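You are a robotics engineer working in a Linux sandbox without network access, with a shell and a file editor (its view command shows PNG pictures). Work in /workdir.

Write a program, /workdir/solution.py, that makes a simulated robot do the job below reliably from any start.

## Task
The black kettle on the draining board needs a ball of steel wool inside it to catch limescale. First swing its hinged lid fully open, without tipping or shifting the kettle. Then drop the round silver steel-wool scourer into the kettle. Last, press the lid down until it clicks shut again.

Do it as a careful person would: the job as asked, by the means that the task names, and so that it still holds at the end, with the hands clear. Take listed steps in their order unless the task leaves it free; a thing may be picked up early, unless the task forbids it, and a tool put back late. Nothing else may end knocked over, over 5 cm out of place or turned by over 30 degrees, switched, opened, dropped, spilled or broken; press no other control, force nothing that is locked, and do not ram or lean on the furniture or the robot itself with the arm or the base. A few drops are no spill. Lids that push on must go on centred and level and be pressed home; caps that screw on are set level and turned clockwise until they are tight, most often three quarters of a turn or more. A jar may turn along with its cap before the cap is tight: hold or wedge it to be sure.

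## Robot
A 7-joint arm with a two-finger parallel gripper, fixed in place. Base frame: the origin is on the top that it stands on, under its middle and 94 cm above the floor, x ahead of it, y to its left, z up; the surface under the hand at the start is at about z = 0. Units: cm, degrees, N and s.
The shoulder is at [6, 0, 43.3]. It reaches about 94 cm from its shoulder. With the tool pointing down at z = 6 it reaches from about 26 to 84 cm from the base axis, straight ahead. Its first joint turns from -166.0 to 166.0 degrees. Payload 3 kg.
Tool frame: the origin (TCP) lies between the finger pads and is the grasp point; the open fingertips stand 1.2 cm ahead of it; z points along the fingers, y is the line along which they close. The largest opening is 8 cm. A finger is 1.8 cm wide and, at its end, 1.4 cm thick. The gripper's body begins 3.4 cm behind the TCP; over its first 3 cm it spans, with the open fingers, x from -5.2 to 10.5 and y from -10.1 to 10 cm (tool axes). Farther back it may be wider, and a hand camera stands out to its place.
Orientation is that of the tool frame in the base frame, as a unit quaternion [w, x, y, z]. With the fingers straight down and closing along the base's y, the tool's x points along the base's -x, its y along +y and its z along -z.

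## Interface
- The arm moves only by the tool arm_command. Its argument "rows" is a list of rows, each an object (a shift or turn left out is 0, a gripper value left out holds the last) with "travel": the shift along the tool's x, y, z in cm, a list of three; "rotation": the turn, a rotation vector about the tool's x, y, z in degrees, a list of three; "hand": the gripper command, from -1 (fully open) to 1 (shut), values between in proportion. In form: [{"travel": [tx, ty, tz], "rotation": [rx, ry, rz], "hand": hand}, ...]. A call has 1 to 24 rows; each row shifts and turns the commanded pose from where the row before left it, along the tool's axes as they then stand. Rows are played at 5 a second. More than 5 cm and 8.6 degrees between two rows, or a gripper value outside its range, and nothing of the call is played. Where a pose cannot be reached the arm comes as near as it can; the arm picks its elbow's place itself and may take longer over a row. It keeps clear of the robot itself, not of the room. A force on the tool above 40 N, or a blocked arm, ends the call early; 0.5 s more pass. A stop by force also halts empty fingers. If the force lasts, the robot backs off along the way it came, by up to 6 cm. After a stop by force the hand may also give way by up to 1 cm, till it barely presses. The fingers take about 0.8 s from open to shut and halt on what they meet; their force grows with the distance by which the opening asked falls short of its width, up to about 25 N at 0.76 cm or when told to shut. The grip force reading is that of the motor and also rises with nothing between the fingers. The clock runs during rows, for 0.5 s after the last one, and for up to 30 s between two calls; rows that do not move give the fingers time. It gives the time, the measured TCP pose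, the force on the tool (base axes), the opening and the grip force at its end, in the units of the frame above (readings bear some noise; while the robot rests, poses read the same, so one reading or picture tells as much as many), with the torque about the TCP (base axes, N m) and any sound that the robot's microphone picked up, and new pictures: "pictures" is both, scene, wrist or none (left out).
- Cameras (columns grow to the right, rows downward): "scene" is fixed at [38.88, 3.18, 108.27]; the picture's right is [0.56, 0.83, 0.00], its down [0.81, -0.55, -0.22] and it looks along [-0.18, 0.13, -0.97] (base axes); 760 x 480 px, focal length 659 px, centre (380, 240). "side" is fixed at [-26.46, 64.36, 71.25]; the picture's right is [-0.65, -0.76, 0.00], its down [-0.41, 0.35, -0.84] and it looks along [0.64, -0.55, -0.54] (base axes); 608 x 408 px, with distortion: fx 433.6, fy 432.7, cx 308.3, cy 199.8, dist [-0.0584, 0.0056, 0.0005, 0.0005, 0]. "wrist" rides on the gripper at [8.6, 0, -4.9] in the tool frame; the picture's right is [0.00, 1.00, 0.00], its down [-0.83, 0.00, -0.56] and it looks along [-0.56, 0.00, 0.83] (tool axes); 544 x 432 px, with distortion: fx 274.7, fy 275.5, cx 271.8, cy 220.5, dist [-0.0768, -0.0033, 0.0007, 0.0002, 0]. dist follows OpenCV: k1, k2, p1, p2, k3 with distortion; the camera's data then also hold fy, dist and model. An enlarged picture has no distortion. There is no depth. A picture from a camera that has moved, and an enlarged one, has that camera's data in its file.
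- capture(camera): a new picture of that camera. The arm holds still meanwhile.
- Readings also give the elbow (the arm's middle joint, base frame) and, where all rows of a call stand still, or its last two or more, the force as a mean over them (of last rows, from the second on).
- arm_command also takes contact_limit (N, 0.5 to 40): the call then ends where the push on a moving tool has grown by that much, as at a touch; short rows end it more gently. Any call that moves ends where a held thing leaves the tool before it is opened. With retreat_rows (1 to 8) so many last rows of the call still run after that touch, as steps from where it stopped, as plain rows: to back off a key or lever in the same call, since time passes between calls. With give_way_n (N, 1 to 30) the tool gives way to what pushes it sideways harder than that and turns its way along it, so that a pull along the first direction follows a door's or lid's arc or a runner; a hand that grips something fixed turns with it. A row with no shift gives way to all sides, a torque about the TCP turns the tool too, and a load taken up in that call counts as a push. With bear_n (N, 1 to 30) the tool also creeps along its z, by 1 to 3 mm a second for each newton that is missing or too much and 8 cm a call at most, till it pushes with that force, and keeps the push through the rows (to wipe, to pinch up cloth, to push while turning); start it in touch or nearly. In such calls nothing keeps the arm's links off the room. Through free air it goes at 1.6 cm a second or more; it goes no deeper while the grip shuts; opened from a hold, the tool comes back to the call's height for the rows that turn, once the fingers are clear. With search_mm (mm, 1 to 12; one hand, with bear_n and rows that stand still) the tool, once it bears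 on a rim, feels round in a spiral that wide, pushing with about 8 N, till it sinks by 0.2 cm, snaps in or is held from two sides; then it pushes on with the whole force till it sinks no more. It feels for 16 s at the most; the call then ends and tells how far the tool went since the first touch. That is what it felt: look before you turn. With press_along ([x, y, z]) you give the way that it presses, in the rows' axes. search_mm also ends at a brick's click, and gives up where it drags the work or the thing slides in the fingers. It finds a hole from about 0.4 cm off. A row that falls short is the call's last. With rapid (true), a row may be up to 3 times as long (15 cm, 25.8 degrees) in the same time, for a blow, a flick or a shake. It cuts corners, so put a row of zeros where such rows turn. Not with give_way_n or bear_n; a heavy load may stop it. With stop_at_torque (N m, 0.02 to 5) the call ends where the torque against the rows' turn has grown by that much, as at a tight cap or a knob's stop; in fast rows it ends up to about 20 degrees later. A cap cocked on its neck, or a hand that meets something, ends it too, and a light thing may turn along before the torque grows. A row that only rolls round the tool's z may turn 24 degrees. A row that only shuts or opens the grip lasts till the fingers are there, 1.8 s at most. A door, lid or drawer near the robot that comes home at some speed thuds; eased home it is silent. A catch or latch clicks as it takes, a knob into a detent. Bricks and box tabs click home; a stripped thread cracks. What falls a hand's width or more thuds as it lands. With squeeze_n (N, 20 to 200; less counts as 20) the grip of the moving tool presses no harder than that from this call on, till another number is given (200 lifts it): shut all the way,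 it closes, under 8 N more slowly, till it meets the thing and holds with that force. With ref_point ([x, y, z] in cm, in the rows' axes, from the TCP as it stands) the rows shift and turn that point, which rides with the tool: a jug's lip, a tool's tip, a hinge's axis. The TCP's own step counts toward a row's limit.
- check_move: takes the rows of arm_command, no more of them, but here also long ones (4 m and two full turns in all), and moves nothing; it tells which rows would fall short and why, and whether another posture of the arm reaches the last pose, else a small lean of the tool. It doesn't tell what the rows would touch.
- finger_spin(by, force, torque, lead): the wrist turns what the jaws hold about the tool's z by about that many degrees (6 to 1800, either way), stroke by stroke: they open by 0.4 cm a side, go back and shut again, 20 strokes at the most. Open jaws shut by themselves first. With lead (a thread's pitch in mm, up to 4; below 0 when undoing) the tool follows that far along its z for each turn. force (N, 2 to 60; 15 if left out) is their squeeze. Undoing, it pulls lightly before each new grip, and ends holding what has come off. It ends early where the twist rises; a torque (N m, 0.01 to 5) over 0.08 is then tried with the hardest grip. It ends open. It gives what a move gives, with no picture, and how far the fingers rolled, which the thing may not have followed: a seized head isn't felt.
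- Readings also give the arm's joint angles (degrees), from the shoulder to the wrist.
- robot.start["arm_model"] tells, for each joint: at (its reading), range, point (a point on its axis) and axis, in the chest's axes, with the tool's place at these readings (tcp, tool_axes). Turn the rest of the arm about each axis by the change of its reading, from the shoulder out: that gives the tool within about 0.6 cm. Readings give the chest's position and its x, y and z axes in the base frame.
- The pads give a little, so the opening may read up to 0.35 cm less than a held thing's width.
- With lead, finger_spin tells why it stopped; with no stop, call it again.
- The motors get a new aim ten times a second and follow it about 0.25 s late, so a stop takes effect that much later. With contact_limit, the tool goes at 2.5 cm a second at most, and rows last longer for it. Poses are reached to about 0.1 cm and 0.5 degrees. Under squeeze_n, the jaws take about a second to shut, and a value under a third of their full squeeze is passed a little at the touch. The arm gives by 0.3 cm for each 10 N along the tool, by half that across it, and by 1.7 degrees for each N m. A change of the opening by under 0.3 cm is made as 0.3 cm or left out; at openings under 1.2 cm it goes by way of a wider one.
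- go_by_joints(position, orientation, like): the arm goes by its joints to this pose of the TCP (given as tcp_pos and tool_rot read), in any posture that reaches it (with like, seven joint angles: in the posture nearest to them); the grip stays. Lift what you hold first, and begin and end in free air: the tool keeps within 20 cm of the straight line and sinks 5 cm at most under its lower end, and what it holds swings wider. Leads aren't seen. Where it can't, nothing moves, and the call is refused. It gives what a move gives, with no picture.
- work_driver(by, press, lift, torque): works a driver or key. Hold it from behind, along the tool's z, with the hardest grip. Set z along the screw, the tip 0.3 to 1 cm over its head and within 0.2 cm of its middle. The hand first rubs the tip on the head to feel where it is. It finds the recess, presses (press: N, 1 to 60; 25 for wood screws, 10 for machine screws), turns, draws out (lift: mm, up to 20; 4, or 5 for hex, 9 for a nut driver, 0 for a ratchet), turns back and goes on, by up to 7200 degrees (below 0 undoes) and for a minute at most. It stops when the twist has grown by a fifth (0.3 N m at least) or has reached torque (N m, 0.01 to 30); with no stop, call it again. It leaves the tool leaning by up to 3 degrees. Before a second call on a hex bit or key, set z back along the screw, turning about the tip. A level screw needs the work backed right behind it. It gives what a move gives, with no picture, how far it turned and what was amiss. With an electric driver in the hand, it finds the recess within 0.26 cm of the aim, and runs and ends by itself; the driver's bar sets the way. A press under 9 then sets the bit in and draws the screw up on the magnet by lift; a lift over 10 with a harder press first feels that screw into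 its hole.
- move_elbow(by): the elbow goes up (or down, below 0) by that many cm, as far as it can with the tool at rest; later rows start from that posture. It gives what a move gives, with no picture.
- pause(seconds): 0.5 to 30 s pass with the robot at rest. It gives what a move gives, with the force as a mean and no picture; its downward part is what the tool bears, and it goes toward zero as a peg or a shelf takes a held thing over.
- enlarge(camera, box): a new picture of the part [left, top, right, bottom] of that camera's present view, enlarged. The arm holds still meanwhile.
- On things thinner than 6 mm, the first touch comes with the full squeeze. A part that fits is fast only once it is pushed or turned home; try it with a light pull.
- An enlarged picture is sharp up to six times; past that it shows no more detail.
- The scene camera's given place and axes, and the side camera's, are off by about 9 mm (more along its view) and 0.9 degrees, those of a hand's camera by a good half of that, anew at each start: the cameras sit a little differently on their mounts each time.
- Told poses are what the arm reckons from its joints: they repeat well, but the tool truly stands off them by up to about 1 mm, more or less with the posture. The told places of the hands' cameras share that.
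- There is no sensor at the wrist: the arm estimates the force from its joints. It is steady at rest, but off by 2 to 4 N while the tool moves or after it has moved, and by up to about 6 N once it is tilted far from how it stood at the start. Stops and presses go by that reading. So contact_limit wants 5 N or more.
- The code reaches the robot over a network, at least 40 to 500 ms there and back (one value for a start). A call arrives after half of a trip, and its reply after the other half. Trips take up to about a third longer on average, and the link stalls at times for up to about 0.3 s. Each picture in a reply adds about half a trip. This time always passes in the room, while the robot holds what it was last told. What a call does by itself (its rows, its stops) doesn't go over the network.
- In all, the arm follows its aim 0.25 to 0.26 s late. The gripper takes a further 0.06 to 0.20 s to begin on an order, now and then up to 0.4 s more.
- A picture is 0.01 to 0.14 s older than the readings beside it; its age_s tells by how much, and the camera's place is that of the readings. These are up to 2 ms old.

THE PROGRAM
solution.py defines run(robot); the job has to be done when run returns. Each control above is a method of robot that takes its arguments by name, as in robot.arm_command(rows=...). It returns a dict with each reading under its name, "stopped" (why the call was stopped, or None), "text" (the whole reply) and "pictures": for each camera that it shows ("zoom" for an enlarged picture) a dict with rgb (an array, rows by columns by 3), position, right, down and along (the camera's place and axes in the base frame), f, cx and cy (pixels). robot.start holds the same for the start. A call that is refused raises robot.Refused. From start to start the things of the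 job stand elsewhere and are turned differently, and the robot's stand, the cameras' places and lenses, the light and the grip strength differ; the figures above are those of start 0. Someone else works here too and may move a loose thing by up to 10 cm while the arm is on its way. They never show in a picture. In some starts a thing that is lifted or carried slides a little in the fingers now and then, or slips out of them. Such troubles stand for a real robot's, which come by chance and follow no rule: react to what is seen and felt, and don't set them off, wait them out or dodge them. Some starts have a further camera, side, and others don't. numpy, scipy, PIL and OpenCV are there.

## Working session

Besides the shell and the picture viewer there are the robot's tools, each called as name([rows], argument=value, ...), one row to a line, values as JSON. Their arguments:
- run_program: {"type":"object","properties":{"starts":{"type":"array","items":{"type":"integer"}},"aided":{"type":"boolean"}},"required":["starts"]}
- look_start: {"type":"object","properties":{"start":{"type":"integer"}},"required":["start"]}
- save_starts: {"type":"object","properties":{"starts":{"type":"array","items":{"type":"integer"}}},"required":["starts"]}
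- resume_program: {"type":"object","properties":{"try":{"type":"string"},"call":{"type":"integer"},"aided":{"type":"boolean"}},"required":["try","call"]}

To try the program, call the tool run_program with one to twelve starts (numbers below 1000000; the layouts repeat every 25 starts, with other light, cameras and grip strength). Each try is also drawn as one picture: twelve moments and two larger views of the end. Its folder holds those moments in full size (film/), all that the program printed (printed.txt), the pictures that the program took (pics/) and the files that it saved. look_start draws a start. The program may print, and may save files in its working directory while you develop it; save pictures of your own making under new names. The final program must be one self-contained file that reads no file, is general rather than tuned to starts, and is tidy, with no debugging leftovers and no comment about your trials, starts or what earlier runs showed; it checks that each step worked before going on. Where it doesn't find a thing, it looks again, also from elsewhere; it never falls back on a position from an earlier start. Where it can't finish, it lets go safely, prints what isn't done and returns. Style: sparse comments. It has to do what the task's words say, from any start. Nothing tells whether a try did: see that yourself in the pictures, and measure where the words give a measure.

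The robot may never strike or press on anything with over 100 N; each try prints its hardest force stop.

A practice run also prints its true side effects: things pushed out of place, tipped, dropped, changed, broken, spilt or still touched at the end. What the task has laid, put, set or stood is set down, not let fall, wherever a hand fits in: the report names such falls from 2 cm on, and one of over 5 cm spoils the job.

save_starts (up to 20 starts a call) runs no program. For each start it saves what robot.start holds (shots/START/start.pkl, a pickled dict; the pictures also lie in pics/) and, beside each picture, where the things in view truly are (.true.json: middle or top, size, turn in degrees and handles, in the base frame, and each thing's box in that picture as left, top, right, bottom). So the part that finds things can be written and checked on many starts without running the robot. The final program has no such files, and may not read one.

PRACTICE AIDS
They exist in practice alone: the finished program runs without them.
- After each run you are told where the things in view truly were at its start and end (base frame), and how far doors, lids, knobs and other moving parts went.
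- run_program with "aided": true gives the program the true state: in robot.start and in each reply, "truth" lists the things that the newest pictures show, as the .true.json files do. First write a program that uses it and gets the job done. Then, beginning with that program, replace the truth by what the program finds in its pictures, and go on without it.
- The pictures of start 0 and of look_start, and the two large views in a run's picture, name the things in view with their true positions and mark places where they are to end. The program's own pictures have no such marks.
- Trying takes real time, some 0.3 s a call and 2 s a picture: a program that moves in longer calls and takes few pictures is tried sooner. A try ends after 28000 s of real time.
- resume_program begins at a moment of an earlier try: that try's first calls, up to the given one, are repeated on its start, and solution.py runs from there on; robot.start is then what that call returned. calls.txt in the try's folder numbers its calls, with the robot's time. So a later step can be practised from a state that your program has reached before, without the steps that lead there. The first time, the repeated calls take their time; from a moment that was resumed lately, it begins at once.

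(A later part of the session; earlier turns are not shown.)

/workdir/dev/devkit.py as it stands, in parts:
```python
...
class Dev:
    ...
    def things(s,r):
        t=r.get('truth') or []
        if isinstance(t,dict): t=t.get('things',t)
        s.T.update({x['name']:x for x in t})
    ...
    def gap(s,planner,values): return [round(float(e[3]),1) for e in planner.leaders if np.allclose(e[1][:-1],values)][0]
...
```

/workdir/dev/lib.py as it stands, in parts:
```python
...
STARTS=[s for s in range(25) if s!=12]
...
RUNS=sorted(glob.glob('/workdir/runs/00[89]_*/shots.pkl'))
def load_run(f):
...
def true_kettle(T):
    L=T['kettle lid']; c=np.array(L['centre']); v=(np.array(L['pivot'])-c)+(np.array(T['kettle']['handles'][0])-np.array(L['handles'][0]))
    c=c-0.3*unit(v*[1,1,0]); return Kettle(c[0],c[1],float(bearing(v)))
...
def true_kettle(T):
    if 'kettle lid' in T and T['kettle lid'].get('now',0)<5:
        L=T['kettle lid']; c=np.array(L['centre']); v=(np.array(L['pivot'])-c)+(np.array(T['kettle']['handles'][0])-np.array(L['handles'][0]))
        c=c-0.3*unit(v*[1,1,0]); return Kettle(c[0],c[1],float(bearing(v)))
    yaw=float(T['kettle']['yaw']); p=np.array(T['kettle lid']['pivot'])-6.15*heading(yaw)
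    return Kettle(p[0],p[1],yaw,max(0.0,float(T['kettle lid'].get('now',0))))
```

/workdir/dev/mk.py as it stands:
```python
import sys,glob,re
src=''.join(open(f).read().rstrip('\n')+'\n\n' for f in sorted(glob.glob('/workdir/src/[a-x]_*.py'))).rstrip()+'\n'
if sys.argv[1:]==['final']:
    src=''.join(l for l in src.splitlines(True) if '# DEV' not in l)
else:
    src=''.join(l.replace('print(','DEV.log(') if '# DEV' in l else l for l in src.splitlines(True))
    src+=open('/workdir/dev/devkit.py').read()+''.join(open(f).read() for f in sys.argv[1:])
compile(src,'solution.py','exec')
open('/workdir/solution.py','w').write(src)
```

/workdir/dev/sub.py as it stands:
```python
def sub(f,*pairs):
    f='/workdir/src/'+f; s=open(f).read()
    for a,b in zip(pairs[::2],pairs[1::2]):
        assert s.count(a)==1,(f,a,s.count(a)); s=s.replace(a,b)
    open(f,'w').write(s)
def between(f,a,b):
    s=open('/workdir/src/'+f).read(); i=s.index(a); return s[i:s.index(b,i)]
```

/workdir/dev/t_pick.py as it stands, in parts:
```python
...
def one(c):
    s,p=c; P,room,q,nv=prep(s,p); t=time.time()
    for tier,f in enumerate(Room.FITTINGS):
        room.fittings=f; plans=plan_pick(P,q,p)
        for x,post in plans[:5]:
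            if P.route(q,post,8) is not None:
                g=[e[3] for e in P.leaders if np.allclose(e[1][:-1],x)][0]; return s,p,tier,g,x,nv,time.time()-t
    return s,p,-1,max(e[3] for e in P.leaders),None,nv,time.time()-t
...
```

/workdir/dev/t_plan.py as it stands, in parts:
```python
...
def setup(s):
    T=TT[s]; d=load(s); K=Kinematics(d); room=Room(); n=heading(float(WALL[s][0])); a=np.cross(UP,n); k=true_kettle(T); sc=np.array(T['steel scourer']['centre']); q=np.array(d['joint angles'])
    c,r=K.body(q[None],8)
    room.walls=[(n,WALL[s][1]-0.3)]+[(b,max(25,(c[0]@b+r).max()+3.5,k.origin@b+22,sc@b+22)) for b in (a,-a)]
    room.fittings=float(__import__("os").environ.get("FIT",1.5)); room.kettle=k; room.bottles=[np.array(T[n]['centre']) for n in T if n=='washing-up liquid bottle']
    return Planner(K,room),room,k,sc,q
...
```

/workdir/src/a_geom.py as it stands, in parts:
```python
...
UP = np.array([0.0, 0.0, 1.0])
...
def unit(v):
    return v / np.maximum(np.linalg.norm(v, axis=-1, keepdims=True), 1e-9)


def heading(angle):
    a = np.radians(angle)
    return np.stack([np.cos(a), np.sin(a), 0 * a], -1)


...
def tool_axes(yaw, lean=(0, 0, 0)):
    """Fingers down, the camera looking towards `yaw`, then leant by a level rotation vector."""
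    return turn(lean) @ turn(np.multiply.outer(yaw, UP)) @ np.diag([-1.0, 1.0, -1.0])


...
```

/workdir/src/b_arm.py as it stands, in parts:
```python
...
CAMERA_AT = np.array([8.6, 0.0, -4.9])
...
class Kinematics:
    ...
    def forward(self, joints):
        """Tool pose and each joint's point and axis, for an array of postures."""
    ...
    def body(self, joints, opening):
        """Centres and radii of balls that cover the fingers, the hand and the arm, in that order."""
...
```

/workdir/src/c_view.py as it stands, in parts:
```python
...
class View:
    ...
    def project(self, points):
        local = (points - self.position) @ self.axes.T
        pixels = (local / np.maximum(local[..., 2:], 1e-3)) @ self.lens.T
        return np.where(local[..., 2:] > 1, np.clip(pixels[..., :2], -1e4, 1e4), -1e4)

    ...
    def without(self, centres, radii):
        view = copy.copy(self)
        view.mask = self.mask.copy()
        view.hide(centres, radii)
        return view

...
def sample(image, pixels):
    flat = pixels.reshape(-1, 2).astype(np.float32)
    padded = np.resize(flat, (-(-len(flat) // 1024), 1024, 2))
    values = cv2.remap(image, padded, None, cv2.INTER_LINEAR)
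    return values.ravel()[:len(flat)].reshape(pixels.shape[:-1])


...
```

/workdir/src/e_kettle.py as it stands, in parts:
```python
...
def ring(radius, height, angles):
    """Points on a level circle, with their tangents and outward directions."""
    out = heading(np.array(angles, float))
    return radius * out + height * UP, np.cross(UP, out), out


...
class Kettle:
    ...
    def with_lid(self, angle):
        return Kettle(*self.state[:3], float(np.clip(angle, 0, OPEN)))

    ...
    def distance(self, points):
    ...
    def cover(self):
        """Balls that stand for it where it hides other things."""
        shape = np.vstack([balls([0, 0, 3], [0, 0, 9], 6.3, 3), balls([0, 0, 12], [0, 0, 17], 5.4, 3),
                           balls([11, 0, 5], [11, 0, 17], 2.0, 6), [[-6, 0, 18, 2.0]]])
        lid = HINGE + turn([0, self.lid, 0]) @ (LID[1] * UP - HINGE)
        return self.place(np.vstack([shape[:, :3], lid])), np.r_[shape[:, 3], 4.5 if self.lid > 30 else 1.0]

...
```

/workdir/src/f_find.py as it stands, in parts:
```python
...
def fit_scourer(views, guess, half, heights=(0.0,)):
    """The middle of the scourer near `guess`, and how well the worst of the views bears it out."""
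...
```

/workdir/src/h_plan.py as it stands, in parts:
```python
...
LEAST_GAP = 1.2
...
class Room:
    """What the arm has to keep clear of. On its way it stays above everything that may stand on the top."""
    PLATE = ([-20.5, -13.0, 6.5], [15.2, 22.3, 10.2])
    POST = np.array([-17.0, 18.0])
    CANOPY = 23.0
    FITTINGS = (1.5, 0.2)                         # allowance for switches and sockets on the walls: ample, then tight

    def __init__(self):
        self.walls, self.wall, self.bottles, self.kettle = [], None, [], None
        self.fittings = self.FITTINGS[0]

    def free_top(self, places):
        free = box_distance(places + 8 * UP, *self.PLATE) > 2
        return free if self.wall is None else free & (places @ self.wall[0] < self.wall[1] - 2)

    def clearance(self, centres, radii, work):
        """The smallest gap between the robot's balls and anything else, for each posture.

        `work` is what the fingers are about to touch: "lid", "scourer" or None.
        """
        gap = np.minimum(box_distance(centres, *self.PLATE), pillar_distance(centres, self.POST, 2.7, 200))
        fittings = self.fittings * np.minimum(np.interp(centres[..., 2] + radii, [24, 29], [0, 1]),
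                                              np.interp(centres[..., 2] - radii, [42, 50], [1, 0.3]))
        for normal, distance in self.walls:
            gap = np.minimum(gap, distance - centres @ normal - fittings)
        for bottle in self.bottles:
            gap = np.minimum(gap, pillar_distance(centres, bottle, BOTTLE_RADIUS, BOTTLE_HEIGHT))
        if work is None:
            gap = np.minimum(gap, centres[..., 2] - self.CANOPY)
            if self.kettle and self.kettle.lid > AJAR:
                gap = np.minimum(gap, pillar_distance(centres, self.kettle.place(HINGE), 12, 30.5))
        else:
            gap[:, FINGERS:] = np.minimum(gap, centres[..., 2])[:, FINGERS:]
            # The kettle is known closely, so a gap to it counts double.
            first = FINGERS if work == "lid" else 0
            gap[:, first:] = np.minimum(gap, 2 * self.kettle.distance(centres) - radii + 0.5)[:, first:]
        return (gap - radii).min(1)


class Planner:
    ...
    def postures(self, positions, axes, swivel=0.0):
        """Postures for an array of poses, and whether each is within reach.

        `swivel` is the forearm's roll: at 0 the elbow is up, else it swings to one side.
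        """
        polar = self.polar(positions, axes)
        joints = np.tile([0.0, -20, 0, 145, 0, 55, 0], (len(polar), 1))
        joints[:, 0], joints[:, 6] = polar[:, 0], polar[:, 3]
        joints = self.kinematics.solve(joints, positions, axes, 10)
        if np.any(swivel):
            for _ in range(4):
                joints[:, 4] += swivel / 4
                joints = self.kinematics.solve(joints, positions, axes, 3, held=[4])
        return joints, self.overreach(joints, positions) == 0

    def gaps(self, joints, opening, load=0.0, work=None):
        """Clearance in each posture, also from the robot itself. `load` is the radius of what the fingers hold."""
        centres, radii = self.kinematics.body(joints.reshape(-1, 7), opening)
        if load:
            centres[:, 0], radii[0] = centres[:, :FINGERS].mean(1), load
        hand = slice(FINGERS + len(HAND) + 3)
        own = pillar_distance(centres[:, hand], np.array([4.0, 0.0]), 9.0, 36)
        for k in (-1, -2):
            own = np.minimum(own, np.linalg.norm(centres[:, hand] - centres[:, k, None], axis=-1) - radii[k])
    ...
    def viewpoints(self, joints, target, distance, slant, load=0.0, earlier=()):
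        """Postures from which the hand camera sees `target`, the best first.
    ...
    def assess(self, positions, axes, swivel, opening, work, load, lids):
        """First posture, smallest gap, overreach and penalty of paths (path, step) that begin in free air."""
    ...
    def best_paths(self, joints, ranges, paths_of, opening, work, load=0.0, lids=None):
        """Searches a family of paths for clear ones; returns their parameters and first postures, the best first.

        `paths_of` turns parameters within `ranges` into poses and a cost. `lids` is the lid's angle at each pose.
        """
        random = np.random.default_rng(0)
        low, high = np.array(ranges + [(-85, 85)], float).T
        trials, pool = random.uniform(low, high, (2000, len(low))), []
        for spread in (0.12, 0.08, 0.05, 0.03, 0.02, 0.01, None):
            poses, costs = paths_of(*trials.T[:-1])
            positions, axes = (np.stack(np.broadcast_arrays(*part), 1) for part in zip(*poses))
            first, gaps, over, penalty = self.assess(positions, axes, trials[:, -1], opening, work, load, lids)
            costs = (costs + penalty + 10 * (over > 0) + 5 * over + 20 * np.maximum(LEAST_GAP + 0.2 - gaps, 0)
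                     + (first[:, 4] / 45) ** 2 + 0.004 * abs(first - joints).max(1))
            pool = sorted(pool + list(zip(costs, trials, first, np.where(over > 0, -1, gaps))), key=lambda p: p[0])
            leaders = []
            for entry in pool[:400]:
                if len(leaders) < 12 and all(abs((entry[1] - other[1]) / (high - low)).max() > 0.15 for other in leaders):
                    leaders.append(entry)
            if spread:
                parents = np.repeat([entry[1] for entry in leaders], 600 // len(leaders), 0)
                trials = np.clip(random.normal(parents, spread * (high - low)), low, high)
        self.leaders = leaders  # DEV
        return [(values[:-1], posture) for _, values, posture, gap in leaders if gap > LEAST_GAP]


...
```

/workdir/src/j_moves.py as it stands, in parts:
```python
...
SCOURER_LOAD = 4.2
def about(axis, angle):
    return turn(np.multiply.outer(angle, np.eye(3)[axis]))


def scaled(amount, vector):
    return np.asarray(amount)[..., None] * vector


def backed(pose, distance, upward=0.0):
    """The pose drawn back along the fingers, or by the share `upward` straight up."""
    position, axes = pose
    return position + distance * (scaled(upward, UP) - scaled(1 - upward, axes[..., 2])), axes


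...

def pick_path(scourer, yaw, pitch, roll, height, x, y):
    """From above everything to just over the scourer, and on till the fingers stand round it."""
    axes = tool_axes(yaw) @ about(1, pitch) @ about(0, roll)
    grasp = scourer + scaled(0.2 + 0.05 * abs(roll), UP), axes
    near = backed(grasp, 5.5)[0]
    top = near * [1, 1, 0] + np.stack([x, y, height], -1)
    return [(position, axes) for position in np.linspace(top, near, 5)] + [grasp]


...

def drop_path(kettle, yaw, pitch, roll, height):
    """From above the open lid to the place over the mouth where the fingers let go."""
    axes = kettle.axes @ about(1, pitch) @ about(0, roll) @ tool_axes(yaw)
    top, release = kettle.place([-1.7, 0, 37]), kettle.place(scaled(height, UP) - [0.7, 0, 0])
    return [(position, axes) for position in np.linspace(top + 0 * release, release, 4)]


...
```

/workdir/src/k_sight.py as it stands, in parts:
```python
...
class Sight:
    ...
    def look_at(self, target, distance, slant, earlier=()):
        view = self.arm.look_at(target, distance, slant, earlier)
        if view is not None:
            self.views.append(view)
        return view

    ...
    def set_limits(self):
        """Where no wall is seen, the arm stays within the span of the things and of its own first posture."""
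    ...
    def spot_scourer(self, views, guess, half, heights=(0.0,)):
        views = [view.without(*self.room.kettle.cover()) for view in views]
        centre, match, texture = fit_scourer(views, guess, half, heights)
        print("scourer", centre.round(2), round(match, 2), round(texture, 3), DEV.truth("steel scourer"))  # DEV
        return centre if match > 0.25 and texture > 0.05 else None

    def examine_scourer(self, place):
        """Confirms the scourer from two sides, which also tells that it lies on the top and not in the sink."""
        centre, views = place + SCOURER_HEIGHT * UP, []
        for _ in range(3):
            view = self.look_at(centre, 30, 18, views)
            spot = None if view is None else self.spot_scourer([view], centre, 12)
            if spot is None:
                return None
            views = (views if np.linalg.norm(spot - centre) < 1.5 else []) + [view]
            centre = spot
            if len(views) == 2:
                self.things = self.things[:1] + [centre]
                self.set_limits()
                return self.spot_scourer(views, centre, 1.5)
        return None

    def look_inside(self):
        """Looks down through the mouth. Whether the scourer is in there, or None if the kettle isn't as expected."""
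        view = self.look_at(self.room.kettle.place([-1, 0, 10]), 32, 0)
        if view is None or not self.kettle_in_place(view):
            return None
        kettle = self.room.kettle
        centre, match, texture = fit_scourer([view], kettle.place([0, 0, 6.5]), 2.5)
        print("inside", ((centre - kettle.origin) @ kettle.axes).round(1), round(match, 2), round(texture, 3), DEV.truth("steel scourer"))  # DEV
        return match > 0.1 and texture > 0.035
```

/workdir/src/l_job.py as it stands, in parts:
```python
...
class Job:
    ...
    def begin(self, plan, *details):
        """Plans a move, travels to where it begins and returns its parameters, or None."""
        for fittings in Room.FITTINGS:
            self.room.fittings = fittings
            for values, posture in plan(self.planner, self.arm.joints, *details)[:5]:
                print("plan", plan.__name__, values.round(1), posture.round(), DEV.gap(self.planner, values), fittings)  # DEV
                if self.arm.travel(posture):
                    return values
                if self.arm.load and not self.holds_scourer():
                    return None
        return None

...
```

```bash
cd /workdir/dev; python3 - <<'E'
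from sub import *
sub('j_moves.py',between('j_moves.py',"def pick_path","def drop_path"),'''def pick_path(scourer, yaw, pitch, roll, aside, height, x, y, top_pitch, top_roll):
    """From above everything to just over the scourer, and on till the fingers stand round it."""
    def axes(share):
        return tool_axes(yaw) @ about(1, pitch + share * top_pitch) @ about(0, roll + share * top_roll)

    grasp = scourer + scaled(aside, heading(yaw)) + scaled(0.2 + 0.05 * abs(roll), UP), axes(0)
    near = backed(grasp, 5.5)[0]
    top = near * [1, 1, 0] + np.stack([x, y, height], -1)
    return [(near + share * (top - near), axes(share)) for share in (1, 0.75, 0.5, 0.25, 0)] + [grasp]


def plan_pick(planner, joints, scourer):
    def paths_of(*values):
        usual = np.array([0, 0, 0, 0, 30, 0, 0, 0, 0])
        tolerance = np.array([np.inf, 18, 6, 0.5, 8, 10, 10, 15, 15])
        return pick_path(scourer, *values), (((np.transpose(values) - usual) / tolerance) ** 2).sum(1)

    ranges = [(-180, 180), (-45, 45), (-14, 14), (-0.9, 0.9), (30, 38), (-12, 12), (-12, 12), (-25, 25), (-25, 25)]
    return planner.best_paths(joints, ranges, paths_of, 8.0, "scourer", SCOURER_LOAD)


''')
sub('h_plan.py',"    FITTINGS = (1.5, 0.2)                         # allowance for switches and sockets on the walls: ample, then tight\n",
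"    MARGINS = ((1.5, LEAST_GAP), (0.2, 0.5))      # for the fittings on the walls, and for all else: ample, then tight\n",
"self.fittings = self.FITTINGS[0]","self.fittings, self.margin = self.MARGINS[0]",
"in leaders if gap > LEAST_GAP]","in leaders if gap > self.room.margin]",
"(0.12, 0.08, 0.05, 0.03, 0.02, 0.01, None)","(0.15, 0.12, 0.1, 0.08, 0.05, 0.03, 0.02, 0.01, None)")
sub('l_job.py',"        for fittings in Room.FITTINGS:\n            self.room.fittings = fittings\n","        for margins in Room.MARGINS:\n            self.room.fittings, self.room.margin = margins\n","values), fittings)","values), margins)")
sub('k_sight.py',between('k_sight.py',"        for _ in range(3):\n            view = self.look_at(centre, 30, 18","    def look_inside"),'''        for _ in range(4):
            view = self.look_at(centre, 30, 18, views) or self.look_at(centre, 45, 45, views)
            spot = None if view is None else self.spot_scourer([view], centre, 12)
            if spot is None:
                return None
            views = (views if np.linalg.norm(spot - centre) < 1.5 else []) + [view]
            centre, self.things = spot, self.things[:1] + [spot]
            self.set_limits()
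            if len(views) == 2:
                return self.spot_scourer(views, centre, 1.5)
        return None

''')
E
sed -i 's/for tier,f in enumerate(Room.FITTINGS):/for tier,f in enumerate(Room.MARGINS):/; s/room.fittings=f; plans/room.fittings,room.margin=f; plans/' t_pick.py
python3 t_pick.py hard
cat > t_far.py <<'E'
from t_plan import *
for s in STARTS:
    P,room,k,sc,q=setup(s); c,r=P.kinematics.body(q[None],8); room.kettle=k.with_lid(82)
    room.walls=room.walls[:1]+[(b,max(21,(c[0]@b+r).max(),k.origin@b+20)+3) for b,d in room.walls[1:]]
    over=max(sc@b-d for b,d in room.walls[1:])
    if over<-12: continue
    o=[]
    for a in ((30,18),(45,45)):
        v=P.viewpoints(q,sc,*a)
        if v: p,R=P.kinematics.forward(v[0][None])[:2]; cam=p[0]+R[0]@CAMERA_AT; o.append((len(v),round(np.linalg.norm(cam-sc)),round(np.degrees(np.arccos(unit(cam-sc)[2])))))
        else: o.append(None)
    print(s,round(over),o)
rows=[]
for f in RUNS:
    s,V,T,K=load_run(f); sc=np.array(T['steel scourer']['centre']); k=true_kettle(T)
    for v in V:
        if v.on_hand and sample(v.without(*k.cover()).mask,v.project(sc+ring(5,0,range(0,360,30))[0])).min()>0.9:
            c,m,t=fit_scourer([v],sc,4); d=v.position-sc; rows.append((round(np.linalg.norm(d)),round(np.degrees(np.arccos(unit(d)[2]))),round(float(m),2),round(t,3),round(float(np.linalg.norm(c-sc)),1)))
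print(sorted(r for r in rows if r[0]>44))
E
python3 t_far.py
```

```text
0 [35.  43.8] wall 51.0 r 53 plate 29.0 kettle 21.0 bottle [9] | tier 0 1.8 views 8 [  7 -23   3  -1  31  -7   6  -2  -2]
6 [14.5 29.6] wall 13.5 r 31 plate 7.0 kettle 32.0 bottle [14] | tier 0 1.5 views 8 [-138    0    0    0   37    1   -8  -22  -21]
9 [ 27.8 -29.1] wall 4.5 r 36 plate 20.0 kettle 17.0 bottle [30] | tier 1 1.1 views 8 [-56 -15  -1  -1  35   0   1   5  18]
9 [ 20.5 -34.6] wall 5.7 r 38 plate 22.0 kettle 10.0 bottle [37] | tier 0 1.7 views 8 [-49 -10   1  -1  34  -3   0   6  -1]
15 [ 33.4 -21.8] wall 5.7 r 35 plate 20.0 kettle 26.0 bottle [29] | tier 0 2.0 views 8 [-41 -18   7   0  32   8  10  12 -14]
19 [ 9.8 26.9] wall 34.9 r 27 plate 5.0 kettle 13.0 bottle [41] | tier 0 1.8 views 8 [-91 -23  -3   0  33   4   5  11  -2]
20 [26.  60.2] wall 13.7 r 63 plate 39.0 kettle 17.0 bottle [9] | tier 0 1.5 views 8 [118 -24   4   0  34  -5  -1  -4   5]
7 fails 0 time 4.3
8 -11 [(8, 37, 17), (8, 48, 39)]
10 4 [None, (7, 50, 46)]
11 -5 [(8, 40, 18), (8, 45, 42)]
14 10 [None, (8, 46, 45)]
15 -10 [(8, 35, 19), (8, 55, 43)]
16 -11 [(8, 39, 17), (6, 60, 46)]
17 6 [(3, 43, 22), (8, 46, 45)]
19 -6 [(3, 39, 22), (8, 47, 39)]
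20 -10 [(8, 36, 19), (8, 47, 42)]
21 -3 [(3, 40, 18), (8, 64, 45)]
22 23 [None, (4, 63, 45)]
23 -5 [(8, 42, 18), (8, 47, 44)]
24 12 [None, (2, 49, 47)]
[(45, 20, 0.6, 0.136, 0.5), (45, 21, 0.6, 0.103, 0.5), (45, 21, 0.6, 0.125, 0.1), (45, 21, 0.6, 0.137, 0.7), (46, 20, 0.59, 0.069, 0.7), (46, 21, 0.58, 0.094, 1.0), (46, 28, 0.6, 0.177, 1.1), (46, 32, 0.6, 0.16, 1.2), (46, 34, 0.52, 0.1, 0.7), (47, 22, 0.6, 0.168, 0.9), (49, 18, 0.6, 0.104, 0.9), (49, 18, 0.6, 0.168, 0.4), (49, 34, 0.6, 0.094, 0.8), (50, 41, 0.59, 0.093, 1.3), (51, 31, 0.55, 0.078, 0.7), (51, 39, 0.6, 0.151, 0.8), (51, 42, 0.49, 0.124, 0.5), (52, 19, 0.6, 0.151, 0.6), (52, 38, 0.6, 0.168, 1.2), (52, 41, 0.6, 0.089, 0.9), (52, 41, 0.6, 0.136, 1.0), (52, 44, 0.58, 0.094, 0.8), (53, 30, 0.6, 0.136, 0.4), (54, 42, 0.58, 0.145, 0.4), (54, 46, 0.56, 0.106, 0.9), (55, 14, 0.6, 0.088, 0.6), (56, 25, 0.6, 0.112, 0.7), (57, 20, 0.5, 0.105, 1.0), (57, 26, 0.6, 0.109, 0.5), (57, 32, 0.6, 0.124, 0.7), (57, 33, 0.6, 0.094, 0.9), (57, 47, 0.46, 0.113, 0.9), (57, 47, 0.58, 0.098, 0.7), (58, 24, 0.6, 0.128, 0.7), (59, 36, 0.57, 0.099, 1.2), (59, 36, 0.6, 0.146, 0.5), (59, 49, 0.55, 0.145, 0.4), (60, 24, 0.6, 0.115, 0.6), (60, 35, 0.6, 0.086, 0.4), (60, 37, 0.59, 0.147, 0.6), (60, 49, 0.49, 0.139, 0.5), (61, 13, 0.6, 0.076, 0.8), (62, 39, 0.42, 0.116, 0.4), (64, 22, 0.6, 0.125, 0.6), (64, 33, 0.6, 0.089, 0.6), (64, 50, 0.58, 0.091, 1.2), (65, 22, 0.6, 0.104, 0.6), (65, 31, 0.6, 0.116, 0.6), (69, 30, 0.58, 0.095, 0.6), (70, 28, 0.57, 0.109, 0.5), (70, 49, 0.57, 0.102, 1.0), (76, 60, 0.27, 0.108, 1.2), (77, 52, 0.58, 0.157, 0.9), (78, 60, 0.52, 0.163, 1.9), (83, 54, 0.03, 0.086, 0.8), (87, 50, 0.54, 0.156, 1.5), (98, 58, 0.23, 0.114, 1.4), (102, 55, 0.21, 0.113, 1.2)]
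```

```bash
cd /workdir/dev; python3 - <<'E'
from sub import *
sub('h_plan.py',between('h_plan.py',"        trials, pool = random.uniform","        self.leaders ="),'''        pool, leaders = [], []
        for spread in (None, 0.15, 0.1, 0.08, 0.05, 0.03, 0.02, 0.01) * 3:
            if spread:
                parents = np.repeat([entry[1] for entry in leaders], 600 // len(leaders), 0)
                trials = np.clip(random.normal(parents, spread * (high - low)), low, high)
            elif leaders and leaders[0][3] > 1.7:
                break
            else:
                trials = random.uniform(low, high, (2000, len(low)))
            poses, costs = paths_of(*trials.T[:-1])
            positions, axes = (np.stack(np.broadcast_arrays(*part), 1) for part in zip(*poses))
            first, gaps, over, penalty = self.assess(positions, axes, trials[:, -1], opening, work, load, lids)
            costs = (costs + penalty + 10 * (over > 0) + 5 * over + 20 * np.maximum(LEAST_GAP + 0.2 - gaps, 0)
                     + (first[:, 4] / 45) ** 2 + 0.004 * abs(first - joints).max(1))
            pool = sorted(leaders + list(zip(costs, trials, first, np.where(over > 0, -1, gaps))), key=lambda p: p[0])
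            leaders = []
            for entry in pool:
                if all(abs((entry[1] - other[1]) / (high - low)).max() > 0.2 for other in leaders):
                    leaders.append(entry)
                    if len(leaders) == 12:
                        break
''')
sub('h_plan.py',"        pool, leaders = [], []\n","        leaders = []\n")
sub('k_sight.py',"view = self.look_at(centre, 30, 18, views) or self.look_at(centre, 45, 45, views)",
 "view = (self.look_at(centre, 30, 18, views) or self.look_at(centre, 45, 45, views)\n                    or self.look_at(centre, 56, 53, views))")
E
python3 t_pick.py hard; FIT=0.2 python3 t_plan.py 13 19 22 5 | cut -c1-250;  python3 t_plan.py 13 19 22 5 | cut -c1-250
```

```text
0 [35.  43.8] wall 51.0 r 53 plate 29.0 kettle 21.0 bottle [9] | tier 0 1.7 views 8 [  7 -23   4   0  32   0   5  11  -8]
6 [14.5 29.6] wall 13.5 r 31 plate 7.0 kettle 32.0 bottle [14] | tier 0 1.4 views 8 [-138   -3   -2    0   36    2  -11  -18  -18]
9 [ 27.8 -29.1] wall 4.5 r 36 plate 20.0 kettle 17.0 bottle [30] | tier 0 1.2 views 8 [-46 -16  -1  -1  32  -7  -7  -2   9]
9 [ 20.5 -34.6] wall 5.7 r 38 plate 22.0 kettle 10.0 bottle [37] | tier 0 1.5 views 8 [-53 -11  -1   0  36  -6   1  15   1]
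15 [ 33.4 -21.8] wall 5.7 r 35 plate 20.0 kettle 26.0 bottle [29] | tier 0 1.9 views 8 [-43 -18   9   0  32   4   7  15  -7]
19 [ 9.8 26.9] wall 34.9 r 27 plate 5.0 kettle 13.0 bottle [41] | tier 0 1.7 views 8 [-93 -24  -5   0  33   2  -2  -7   4]
20 [26.  60.2] wall 13.7 r 63 plate 39.0 kettle 17.0 bottle [9] | tier 0 1.6 views 8 [118 -20   4  -1  34  -3   2   6   5]
7 fails 0 time 7.3
13 open r2 [173 -18  85   1   0] g1.4 q5 24 | top [-1.  1. 45.] | pick r1 [-90 -14   1   0  31   5   1   2  -2] g3.4 q5 -1 | drop r2 [153  -2  20  28] g3.5 q5 -14 | press r2 [ 0 -8  0] g3.9 q5 -4 t18.0
19 open r2 [173  12  84   0   1] g1.4 q5 15 | top [-3. -1. 42.] | pick r1 [-126   -2    0    0   34    0   -1    0    1] g4.5 q5 -2 | drop r1 [ 15 -24  -2  24] g3.4 q5 2 | press r1 [-75  -3   4] g5.0 q5 11 t16.5
22 open r3 [180  -6  88   0   0] g2.0 q5 54 | top [-2. -1. 44.] | pick r1 [127   4   1   0  35   0   0   0   1] g4.5 q5 -0 | drop r2 [-180    2   -4   26] g3.3 q5 5 | press r1 [-90  -6   0] g4.2 q5 1 t11.3
5 open r3 [180   8  83   1   0] g2.3 q5 58 | top [-1. -1. 45.] | pick r2 [-96 -19   1   0  34  -1  -1  -2  -1] g2.6 q5 -7 | drop r2 [ -8 -24  19  24] g3.4 q5 -24 | press r1 [-180    3   -2] g4.2 q5 0 t10.8
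13 open FAIL0 | top [-1.  0. 44.] | pick r2 [-90 -14   1   0  31   5   1   2  -2] g3.4 q5 -1 | drop r2 [155   6  21  28] g3.0 q5 -26 | press r2 [ -1 -15  -1] g3.4 q5 -4 t18.0
19 open FAIL0 | top [-3. -1. 42.] | pick r1 [-117    3    1    0   31    2    0    0   -3] g4.7 q5 -1 | drop r2 [ 21 -24   0  23] g3.4 q5 -0 | press r1 [-53  -2   5] g4.6 q5 2 t16.2
22 open r3 [180 -13  89   1   1] g1.9 q5 45 | top [-2. -1. 44.] | pick r1 [132   2  -1   0  35  -2   2   1   0] g4.6 q5 2 | drop r2 [-180    8    0   27] g2.5 q5 -13 | press r2 [-90 -10   0] g3.4 q5 -13 t10.6
5 open r3 [178  -4  83   0   0] g2.2 q5 68 | top [-1. -1. 45.] | pick r2 [-96 -17   1   0  34   2  -4  -3  -3] g2.7 q5 -3 | drop r2 [147 -16   9  26] g3.5 q5 7 | press r1 [-46   0   0] g6.2 q5 8 t9.8
```

```bash
cd /workdir/dev; python3 - <<'E'
from sub import *
sub('h_plan.py',"    MARGINS = ((1.5, LEAST_GAP), (0.2, 0.5))      # for the fittings on the walls, and for all else: ample, then tight\n",
"    # Allowance for switches and sockets on the walls, and least gap to anything: from ample to tight.\n    MARGINS = ((1.5, LEAST_GAP), (1.2, 0.9), (0.2, 0.6))\n",
"            gap[:, first:] = np.minimum(gap, 2 * self.kettle.distance(centres) - radii + 0.5)[:, first:]\n",
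"            to_kettle = 2 * self.kettle.distance(centres) - radii + self.margin - 0.7\n            gap[:, first:] = np.minimum(gap, to_kettle)[:, first:]\n",
"np.maximum(LEAST_GAP + 0.2 - gaps, 0)","np.maximum(self.room.margin + 0.2 - gaps, 0)")
E
python3 mk.py; sed -i 's/room.fittings=float(__import__("os").environ.get("FIT",1.5))/room.fittings,room.margin=Room.MARGINS[int(__import__("os").environ.get("FIT",0))]/' t_plan.py; FIT=1 python3 t_plan.py 13 19 9| cut -c1-150;  FIT=2 python3 t_plan.py 13 19 9| cut -c1-150
```

```text
13 open FAIL0 | top [-1.  0. 44.] | pick r2 [-90 -14   1   0  31   5   1   2  -2] g3.4 q5 -1 | drop r2 [152  -1  22  28] g2.8 q5 -23 | press r2 [  0 -
19 open FAIL0 | top [-3. -1. 42.] | pick r1 [-117    3    1    0   31    2    0    0   -3] g4.7 q5 -1 | drop r2 [-180  -27    0   24] g3.4 q5 -1 | pre
9 open r1 [  1   6 -51   1   1] g3.4 q5 -2 | top [-1. -1. 43.] | pick r2 [-46 -17   0  -1  38  -7  -3  15   0] g1.2 q5 -59 | drop r3 [-180    2   -9  
13 open r2 [176 -18  87   1   0] g1.0 q5 25 | top [-1.  1. 45.] | pick r1 [-90 -14   1   0  31   5   1   2  -2] g3.4 q5 -1 | drop r2 [151  -7  13  28]
19 open r2 [173  13  79   0   1] g1.1 q5 19 | top [-3. -1. 42.] | pick r1 [-126   -2    0    0   34    0   -1    0    1] g4.5 q5 -2 | drop r1 [-174  -
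9 open r1 [  0   7 -47   1   1] g3.4 q5 -5 | top [-1. -1. 43.] | pick r2 [-43 -21   6   0  34  -9  -7  11 -10] g1.4 q5 -70 | drop r1 [-180   -4  -20  
```

run_program(starts=[122,109,110,114,124,117], aided=true)

```text
start 122: the program ran to its end; ended at 173 s after 77 calls; force stops 0; side effects: none; picture: runs/013_start122/film.png
truly, at the start (base frame, cm): kettle lid middle [7.6, -33.9, 19.9], turned to -0.0 degrees (shut 0.0, open 82.0); steel scourer middle [53.6, 4.4, 1.8], turned 144.0 degrees; kettle middle [7.7, -31.1, 9.8], turned 90.0 degrees; kitchen light switch middle [29.1, -43.5, 34.1], turned to 5.0 degrees (shut -5.0, open 5.0)
truly, at the end (base frame, cm): kettle lid middle [7.6, -33.9, 19.9], turned to -0.0 degrees (shut 0.0, open 82.0); steel scourer middle [5.2, -34.7, 5.9], turned -82.0 degrees; kettle middle [7.7, -31.1, 9.8], turned 91.0 degrees; kitchen light switch middle [29.1, -43.5, 34.1], turned to 5.0 degrees (shut -5.0, open 5.0); kettle switch middle [17.3, -28.6, 2.2], turned to 0.0 degrees (shut 0.0, open 14.0)
truly, parts that move: kettle lid turns from 0 (shut) to 82 (open) degrees: -0 at the start, -0 to 81.9 on the way, -0 at the end; kitchen light switch turns from -5 (shut) to 5 (open) degrees: 5 at the start, 5 to 5 on the way, 5 at the end; kettle switch turns from 0 (shut) to 14 (open) degrees: -0 at the start, -0 to -0 on the way, 0 at the end; washing-up liquid bottle flip lid turns from 0 (shut) to 185 (open) degrees: 176 at the start, 176 to 176 on the way, 176 at the end; tap lever turns from 0 (shut) to 26 (open) degrees: -0 at the start, -0 to -0 on the way, -0 at the end; tap temperature swivel turns from -45 (shut) to 45 (open) degrees: 0 at the start, 0 to 0 on the way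, 0 at the end; tap spout turns from -75 (shut) to 75 (open) degrees: -27.8 at the start, -27.8 to -27.8 on the way, -27.8 at the end

start 109: the program ran to its end; ended at 263 s after 130 calls; force stops 0; side effects: light switch was changed; picture: runs/013_start109/film.png
truly, at the start (base frame, cm): kettle lid middle [3.0, -31.3, 19.9], turned to -0.0 degrees (shut 0.0, open 82.0); steel scourer middle [27.8, -29.1, 1.8], turned 1.0 degrees; kettle middle [1.6, -33.7, 9.8], turned -118.0 degrees; kitchen light switch middle [30.1, -31.4, 34.1], turned to 5.0 degrees (shut -5.0, open 5.0); washing-up liquid bottle flip lid middle [29.9, -1.9, 20.6], turned to 176.0 degrees (shut 0.0, open 185.0); washing-up liquid bottle cap middle [31.7, 0.3, 20.3], turned -39.0 degrees
truly, at the end (base frame, cm): kettle lid middle [3.1, -31.2, 19.9], turned to -0.0 degrees (shut 0.0, open 82.0); steel scourer middle [5.4, -33.1, 5.9], turned 41.0 degrees; kettle middle [1.7, -33.7, 9.8], turned -118.0 degrees; kitchen light switch middle [30.1, -31.4, 34.1], turned to -5.0 degrees (shut -5.0, open 5.0); kettle switch middle [-7.9, -31.3, 2.2], turned to 0.0 degrees (shut 0.0, open 14.0)
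truly, parts that move: kettle lid turns from 0 (shut) to 82 (open) degrees: -0 at the start, -0 to 82 on the way, -0 at the end; kitchen light switch turns from -5 (shut) to 5 (open) degrees: 5 at the start, -5 to 5 on the way, -5 at the end; washing-up liquid bottle flip lid turns from 0 (shut) to 185 (open) degrees: 176 at the start, 176 to 176 on the way, 176 at the end; kettle switch turns from 0 (shut) to 14 (open) degrees: -0 at the start, -0 to -0 on the way, 0 at the end; tap temperature swivel turns from -45 (shut) to 45 (open) degrees: 0 at the start, 0 to 0 on the way, 0 at the end

start 110: the program ran to its end; ended at 174 s after 78 calls; force stops 0; side effects: none; picture: runs/013_start110/film.png
truly, at the start (base frame, cm): kettle lid middle [14.4, -32.3, 19.9], turned to -0.0 degrees (shut 0.0, open 82.0); steel scourer middle [38.3, 1.4, 1.8], turned 178.0 degrees; kettle middle [11.6, -32.4, 9.8], turned -177.0 degrees; kitchen light switch middle [37.2, -24.3, 34.1], turned to 5.0 degrees (shut -5.0, open 5.0); kettle switch middle [8.7, -22.8, 2.2], turned to -0.0 degrees (shut 0.0, open 14.0)
truly, at the end (base frame, cm): kettle lid middle [14.2, -32.3, 19.9], turned to -0.0 degrees (shut 0.0, open 82.0); steel scourer middle [17.2, -32.2, 6.0], turned -168.0 degrees; kettle middle [11.4, -32.4, 9.8], turned -175.0 degrees; kitchen light switch middle [37.2, -24.3, 34.1], turned to 5.0 degrees (shut -5.0, open 5.0); kettle switch middle [8.2, -23.0, 2.2], turned to 0.0 degrees (shut 0.0, open 14.0)
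truly, parts that move: kettle lid turns from 0 (shut) to 82 (open) degrees: -0 at the start, -0 to 81.9 on the way, -0 at the end; kitchen light switch turns from -5 (shut) to 5 (open) degrees: 5 at the start, 5 to 5 on the way, 5 at the end; kettle switch turns from 0 (shut) to 14 (open) degrees: -0 at the start, -0 to -0 on the way, 0 at the end; washing-up liquid bottle flip lid turns from 0 (shut) to 185 (open) degrees: 176 at the start, 176 to 176 on the way, 176 at the end; tap temperature swivel turns from -45 (shut) to 45 (open) degrees: 0 at the start, 0 to 0 on the way, 0 at the end; tap lever turns from 0 (shut) to 26 (open) degrees: -0 at the start, -0 to -0 on the way, -0 at the end; tap spout turns from -75 (shut) to 75 (open) degrees: -27.8 at the start, -27.8 to -27.8 on the way, -27.8 at the end

start 114: the program ran to its end; ended at 162 s after 71 calls; force stops 0; side effects: none; picture: runs/013_start114/film.png
truly, at the start (base frame, cm): kettle lid middle [41.2, -0.4, 19.9], turned to -0.0 degrees (shut 0.0, open 82.0); steel scourer middle [38.0, 49.8, 1.8], turned -44.0 degrees; kettle middle [39.4, 1.7, 9.8], turned 133.0 degrees; washing-up liquid bottle flip lid middle [61.8, 38.3, 20.6], turned to 176.0 degrees (shut 0.0, open 185.0); washing-up liquid bottle cap middle [63.6, 40.5, 20.3], turned -39.0 degrees; kitchen light switch middle [58.4, -3.1, 34.1], turned to 5.0 degrees (shut -5.0, open 5.0); washing-up liquid bottle middle [63.6, 40.5, 10.2], turned -39.0 degrees
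truly, at the end (base frame, cm): kettle lid middle [41.3, -0.4, 19.9], turned to -0.0 degrees (shut 0.0, open 82.0); steel scourer middle [41.8, -1.3, 5.9], turned 165.0 degrees; kettle middle [39.4, 1.7, 9.8], turned 132.0 degrees; kitchen light switch middle [58.4, -3.1, 34.1], turned to 5.0 degrees (shut -5.0, open 5.0); kettle switch middle [45.0, 9.9, 2.2], turned to 0.0 degrees (shut 0.0, open 14.0)
truly, parts that move: kettle lid turns from 0 (shut) to 82 (open) degrees: -0 at the start, -0 to 82 on the way, -0 at the end; washing-up liquid bottle flip lid turns from 0 (shut) to 185 (open) degrees: 176 at the start, 176 to 176 on the way, 176 at the end; kitchen light switch turns from -5 (shut) to 5 (open) degrees: 5 at the start, 5 to 5 on the way, 5 at the end; kettle switch turns from 0 (shut) to 14 (open) degrees: -0 at the start, -0 to -0 on the way, 0 at the end; tap lever turns from 0 (shut) to 26 (open) degrees: -0 at the start, -0 to -0 on the way, -0 at the end; tap temperature swivel turns from -45 (shut) to 45 (open) degrees: 0 at the start, 0 to 0 on the way, 0 at the end

start 124: the program ran to its end; ended at 95 s after 59 calls; force stops 0; side effects: none; picture: runs/013_start124/film.png
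truly, at the start (base frame, cm): kettle lid middle [0.7, -26.8, 19.9], turned to -0.0 degrees (shut 0.0, open 82.0); steel scourer middle [33.2, 20.5, 1.8], turned -162.0 degrees; kettle middle [-1.2, -28.8, 9.8], turned -133.0 degrees; kitchen light switch middle [37.2, -24.3, 34.1], turned to 5.0 degrees (shut -5.0, open 5.0); kettle switch middle [-9.9, -24.0, 2.2], turned to -0.0 degrees (shut 0.0, open 14.0)
truly, at the end (base frame, cm): kettle lid middle [-2.7, -30.5, 25.6], turned to 81.9 degrees (shut 0.0, open 82.0); steel scourer middle [33.2, 20.5, 1.8], turned -162.0 degrees; kettle middle [-1.3, -28.9, 9.8], turned -133.0 degrees; kitchen light switch middle [37.2, -24.3, 34.1], turned to 5.0 degrees (shut -5.0, open 5.0); washing-up liquid bottle flip lid middle [30.3, 6.8, 20.6], turned to 176.0 degrees (shut 0.0, open 185.0); washing-up liquid bottle cap middle [32.1, 9.1, 20.3], turned -39.0 degrees; washing-up liquid bottle middle [32.1, 9.1, 10.2], turned -39.0 degrees
truly, parts that move: kettle lid turns from 0 (shut) to 82 (open) degrees: -0 at the start, -0 to 82 on the way, 81.9 at the end; kitchen light switch turns from -5 (shut) to 5 (open) degrees: 5 at the start, 5 to 5 on the way, 5 at the end; kettle switch turns from 0 (shut) to 14 (open) degrees: -0 at the start, -0 to -0 on the way, 0 at the end; washing-up liquid bottle flip lid turns from 0 (shut) to 185 (open) degrees: 176 at the start, 176 to 176 on the way, 176 at the end
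Not done: dropping the scourer in, pressing the lid shut (the scourer was not found).

start 117: the program ran to its end; ended at 171 s after 88 calls; force stops 0; side effects: none; picture: runs/013_start117/film.png
truly, at the start (base frame, cm): kettle lid middle [23.7, 33.3, 19.9], turned to -0.0 degrees (shut 0.0, open 82.0); steel scourer middle [11.4, 61.8, 1.8], turned 2.0 degrees; kettle middle [26.5, 33.9, 9.8], turned 14.0 degrees; kitchen light switch middle [38.5, 44.1, 34.1], turned to 5.0 degrees (shut -5.0, open 5.0); kettle switch middle [31.0, 25.1, 2.2], turned to -0.0 degrees (shut 0.0, open 14.0)
truly, at the end (base frame, cm): kettle lid middle [23.5, 33.4, 19.9], turned to -0.0 degrees (shut 0.0, open 82.0); steel scourer middle [22.1, 36.2, 6.0], turned -97.0 degrees; kettle middle [26.3, 34.0, 9.8], turned 13.0 degrees; kitchen light switch middle [38.5, 44.1, 34.1], turned to 5.0 degrees (shut -5.0, open 5.0); washing-up liquid bottle flip lid middle [1.1, 64.7, 20.6], turned to 176.0 degrees (shut 0.0, open 185.0); washing-up liquid bottle cap middle [0.8, 67.6, 20.3], turned 6.0 degrees
truly, parts that move: kettle lid turns from 0 (shut) to 82 (open) degrees: -0 at the start, -0 to 82 on the way, -0 at the end; kitchen light switch turns from -5 (shut) to 5 (open) degrees: 5 at the start, 5 to 5 on the way, 5 at the end; kettle switch turns from 0 (shut) to 14 (open) degrees: -0 at the start, -0 to -0 on the way, 0 at the end; washing-up liquid bottle flip lid turns from 0 (shut) to 185 (open) degrees: 176 at the start, 176 to 176 on the way, 176 at the end; tap spout turns from -75 (shut) to 75 (open) degrees: -27.8 at the start, -27.8 to -27.8 on the way, -27.8 at the end; tap lever turns from 0 (shut) to 26 (open) degrees: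 -0 at the start, -0 to -0 on the way, -0 at the end
```

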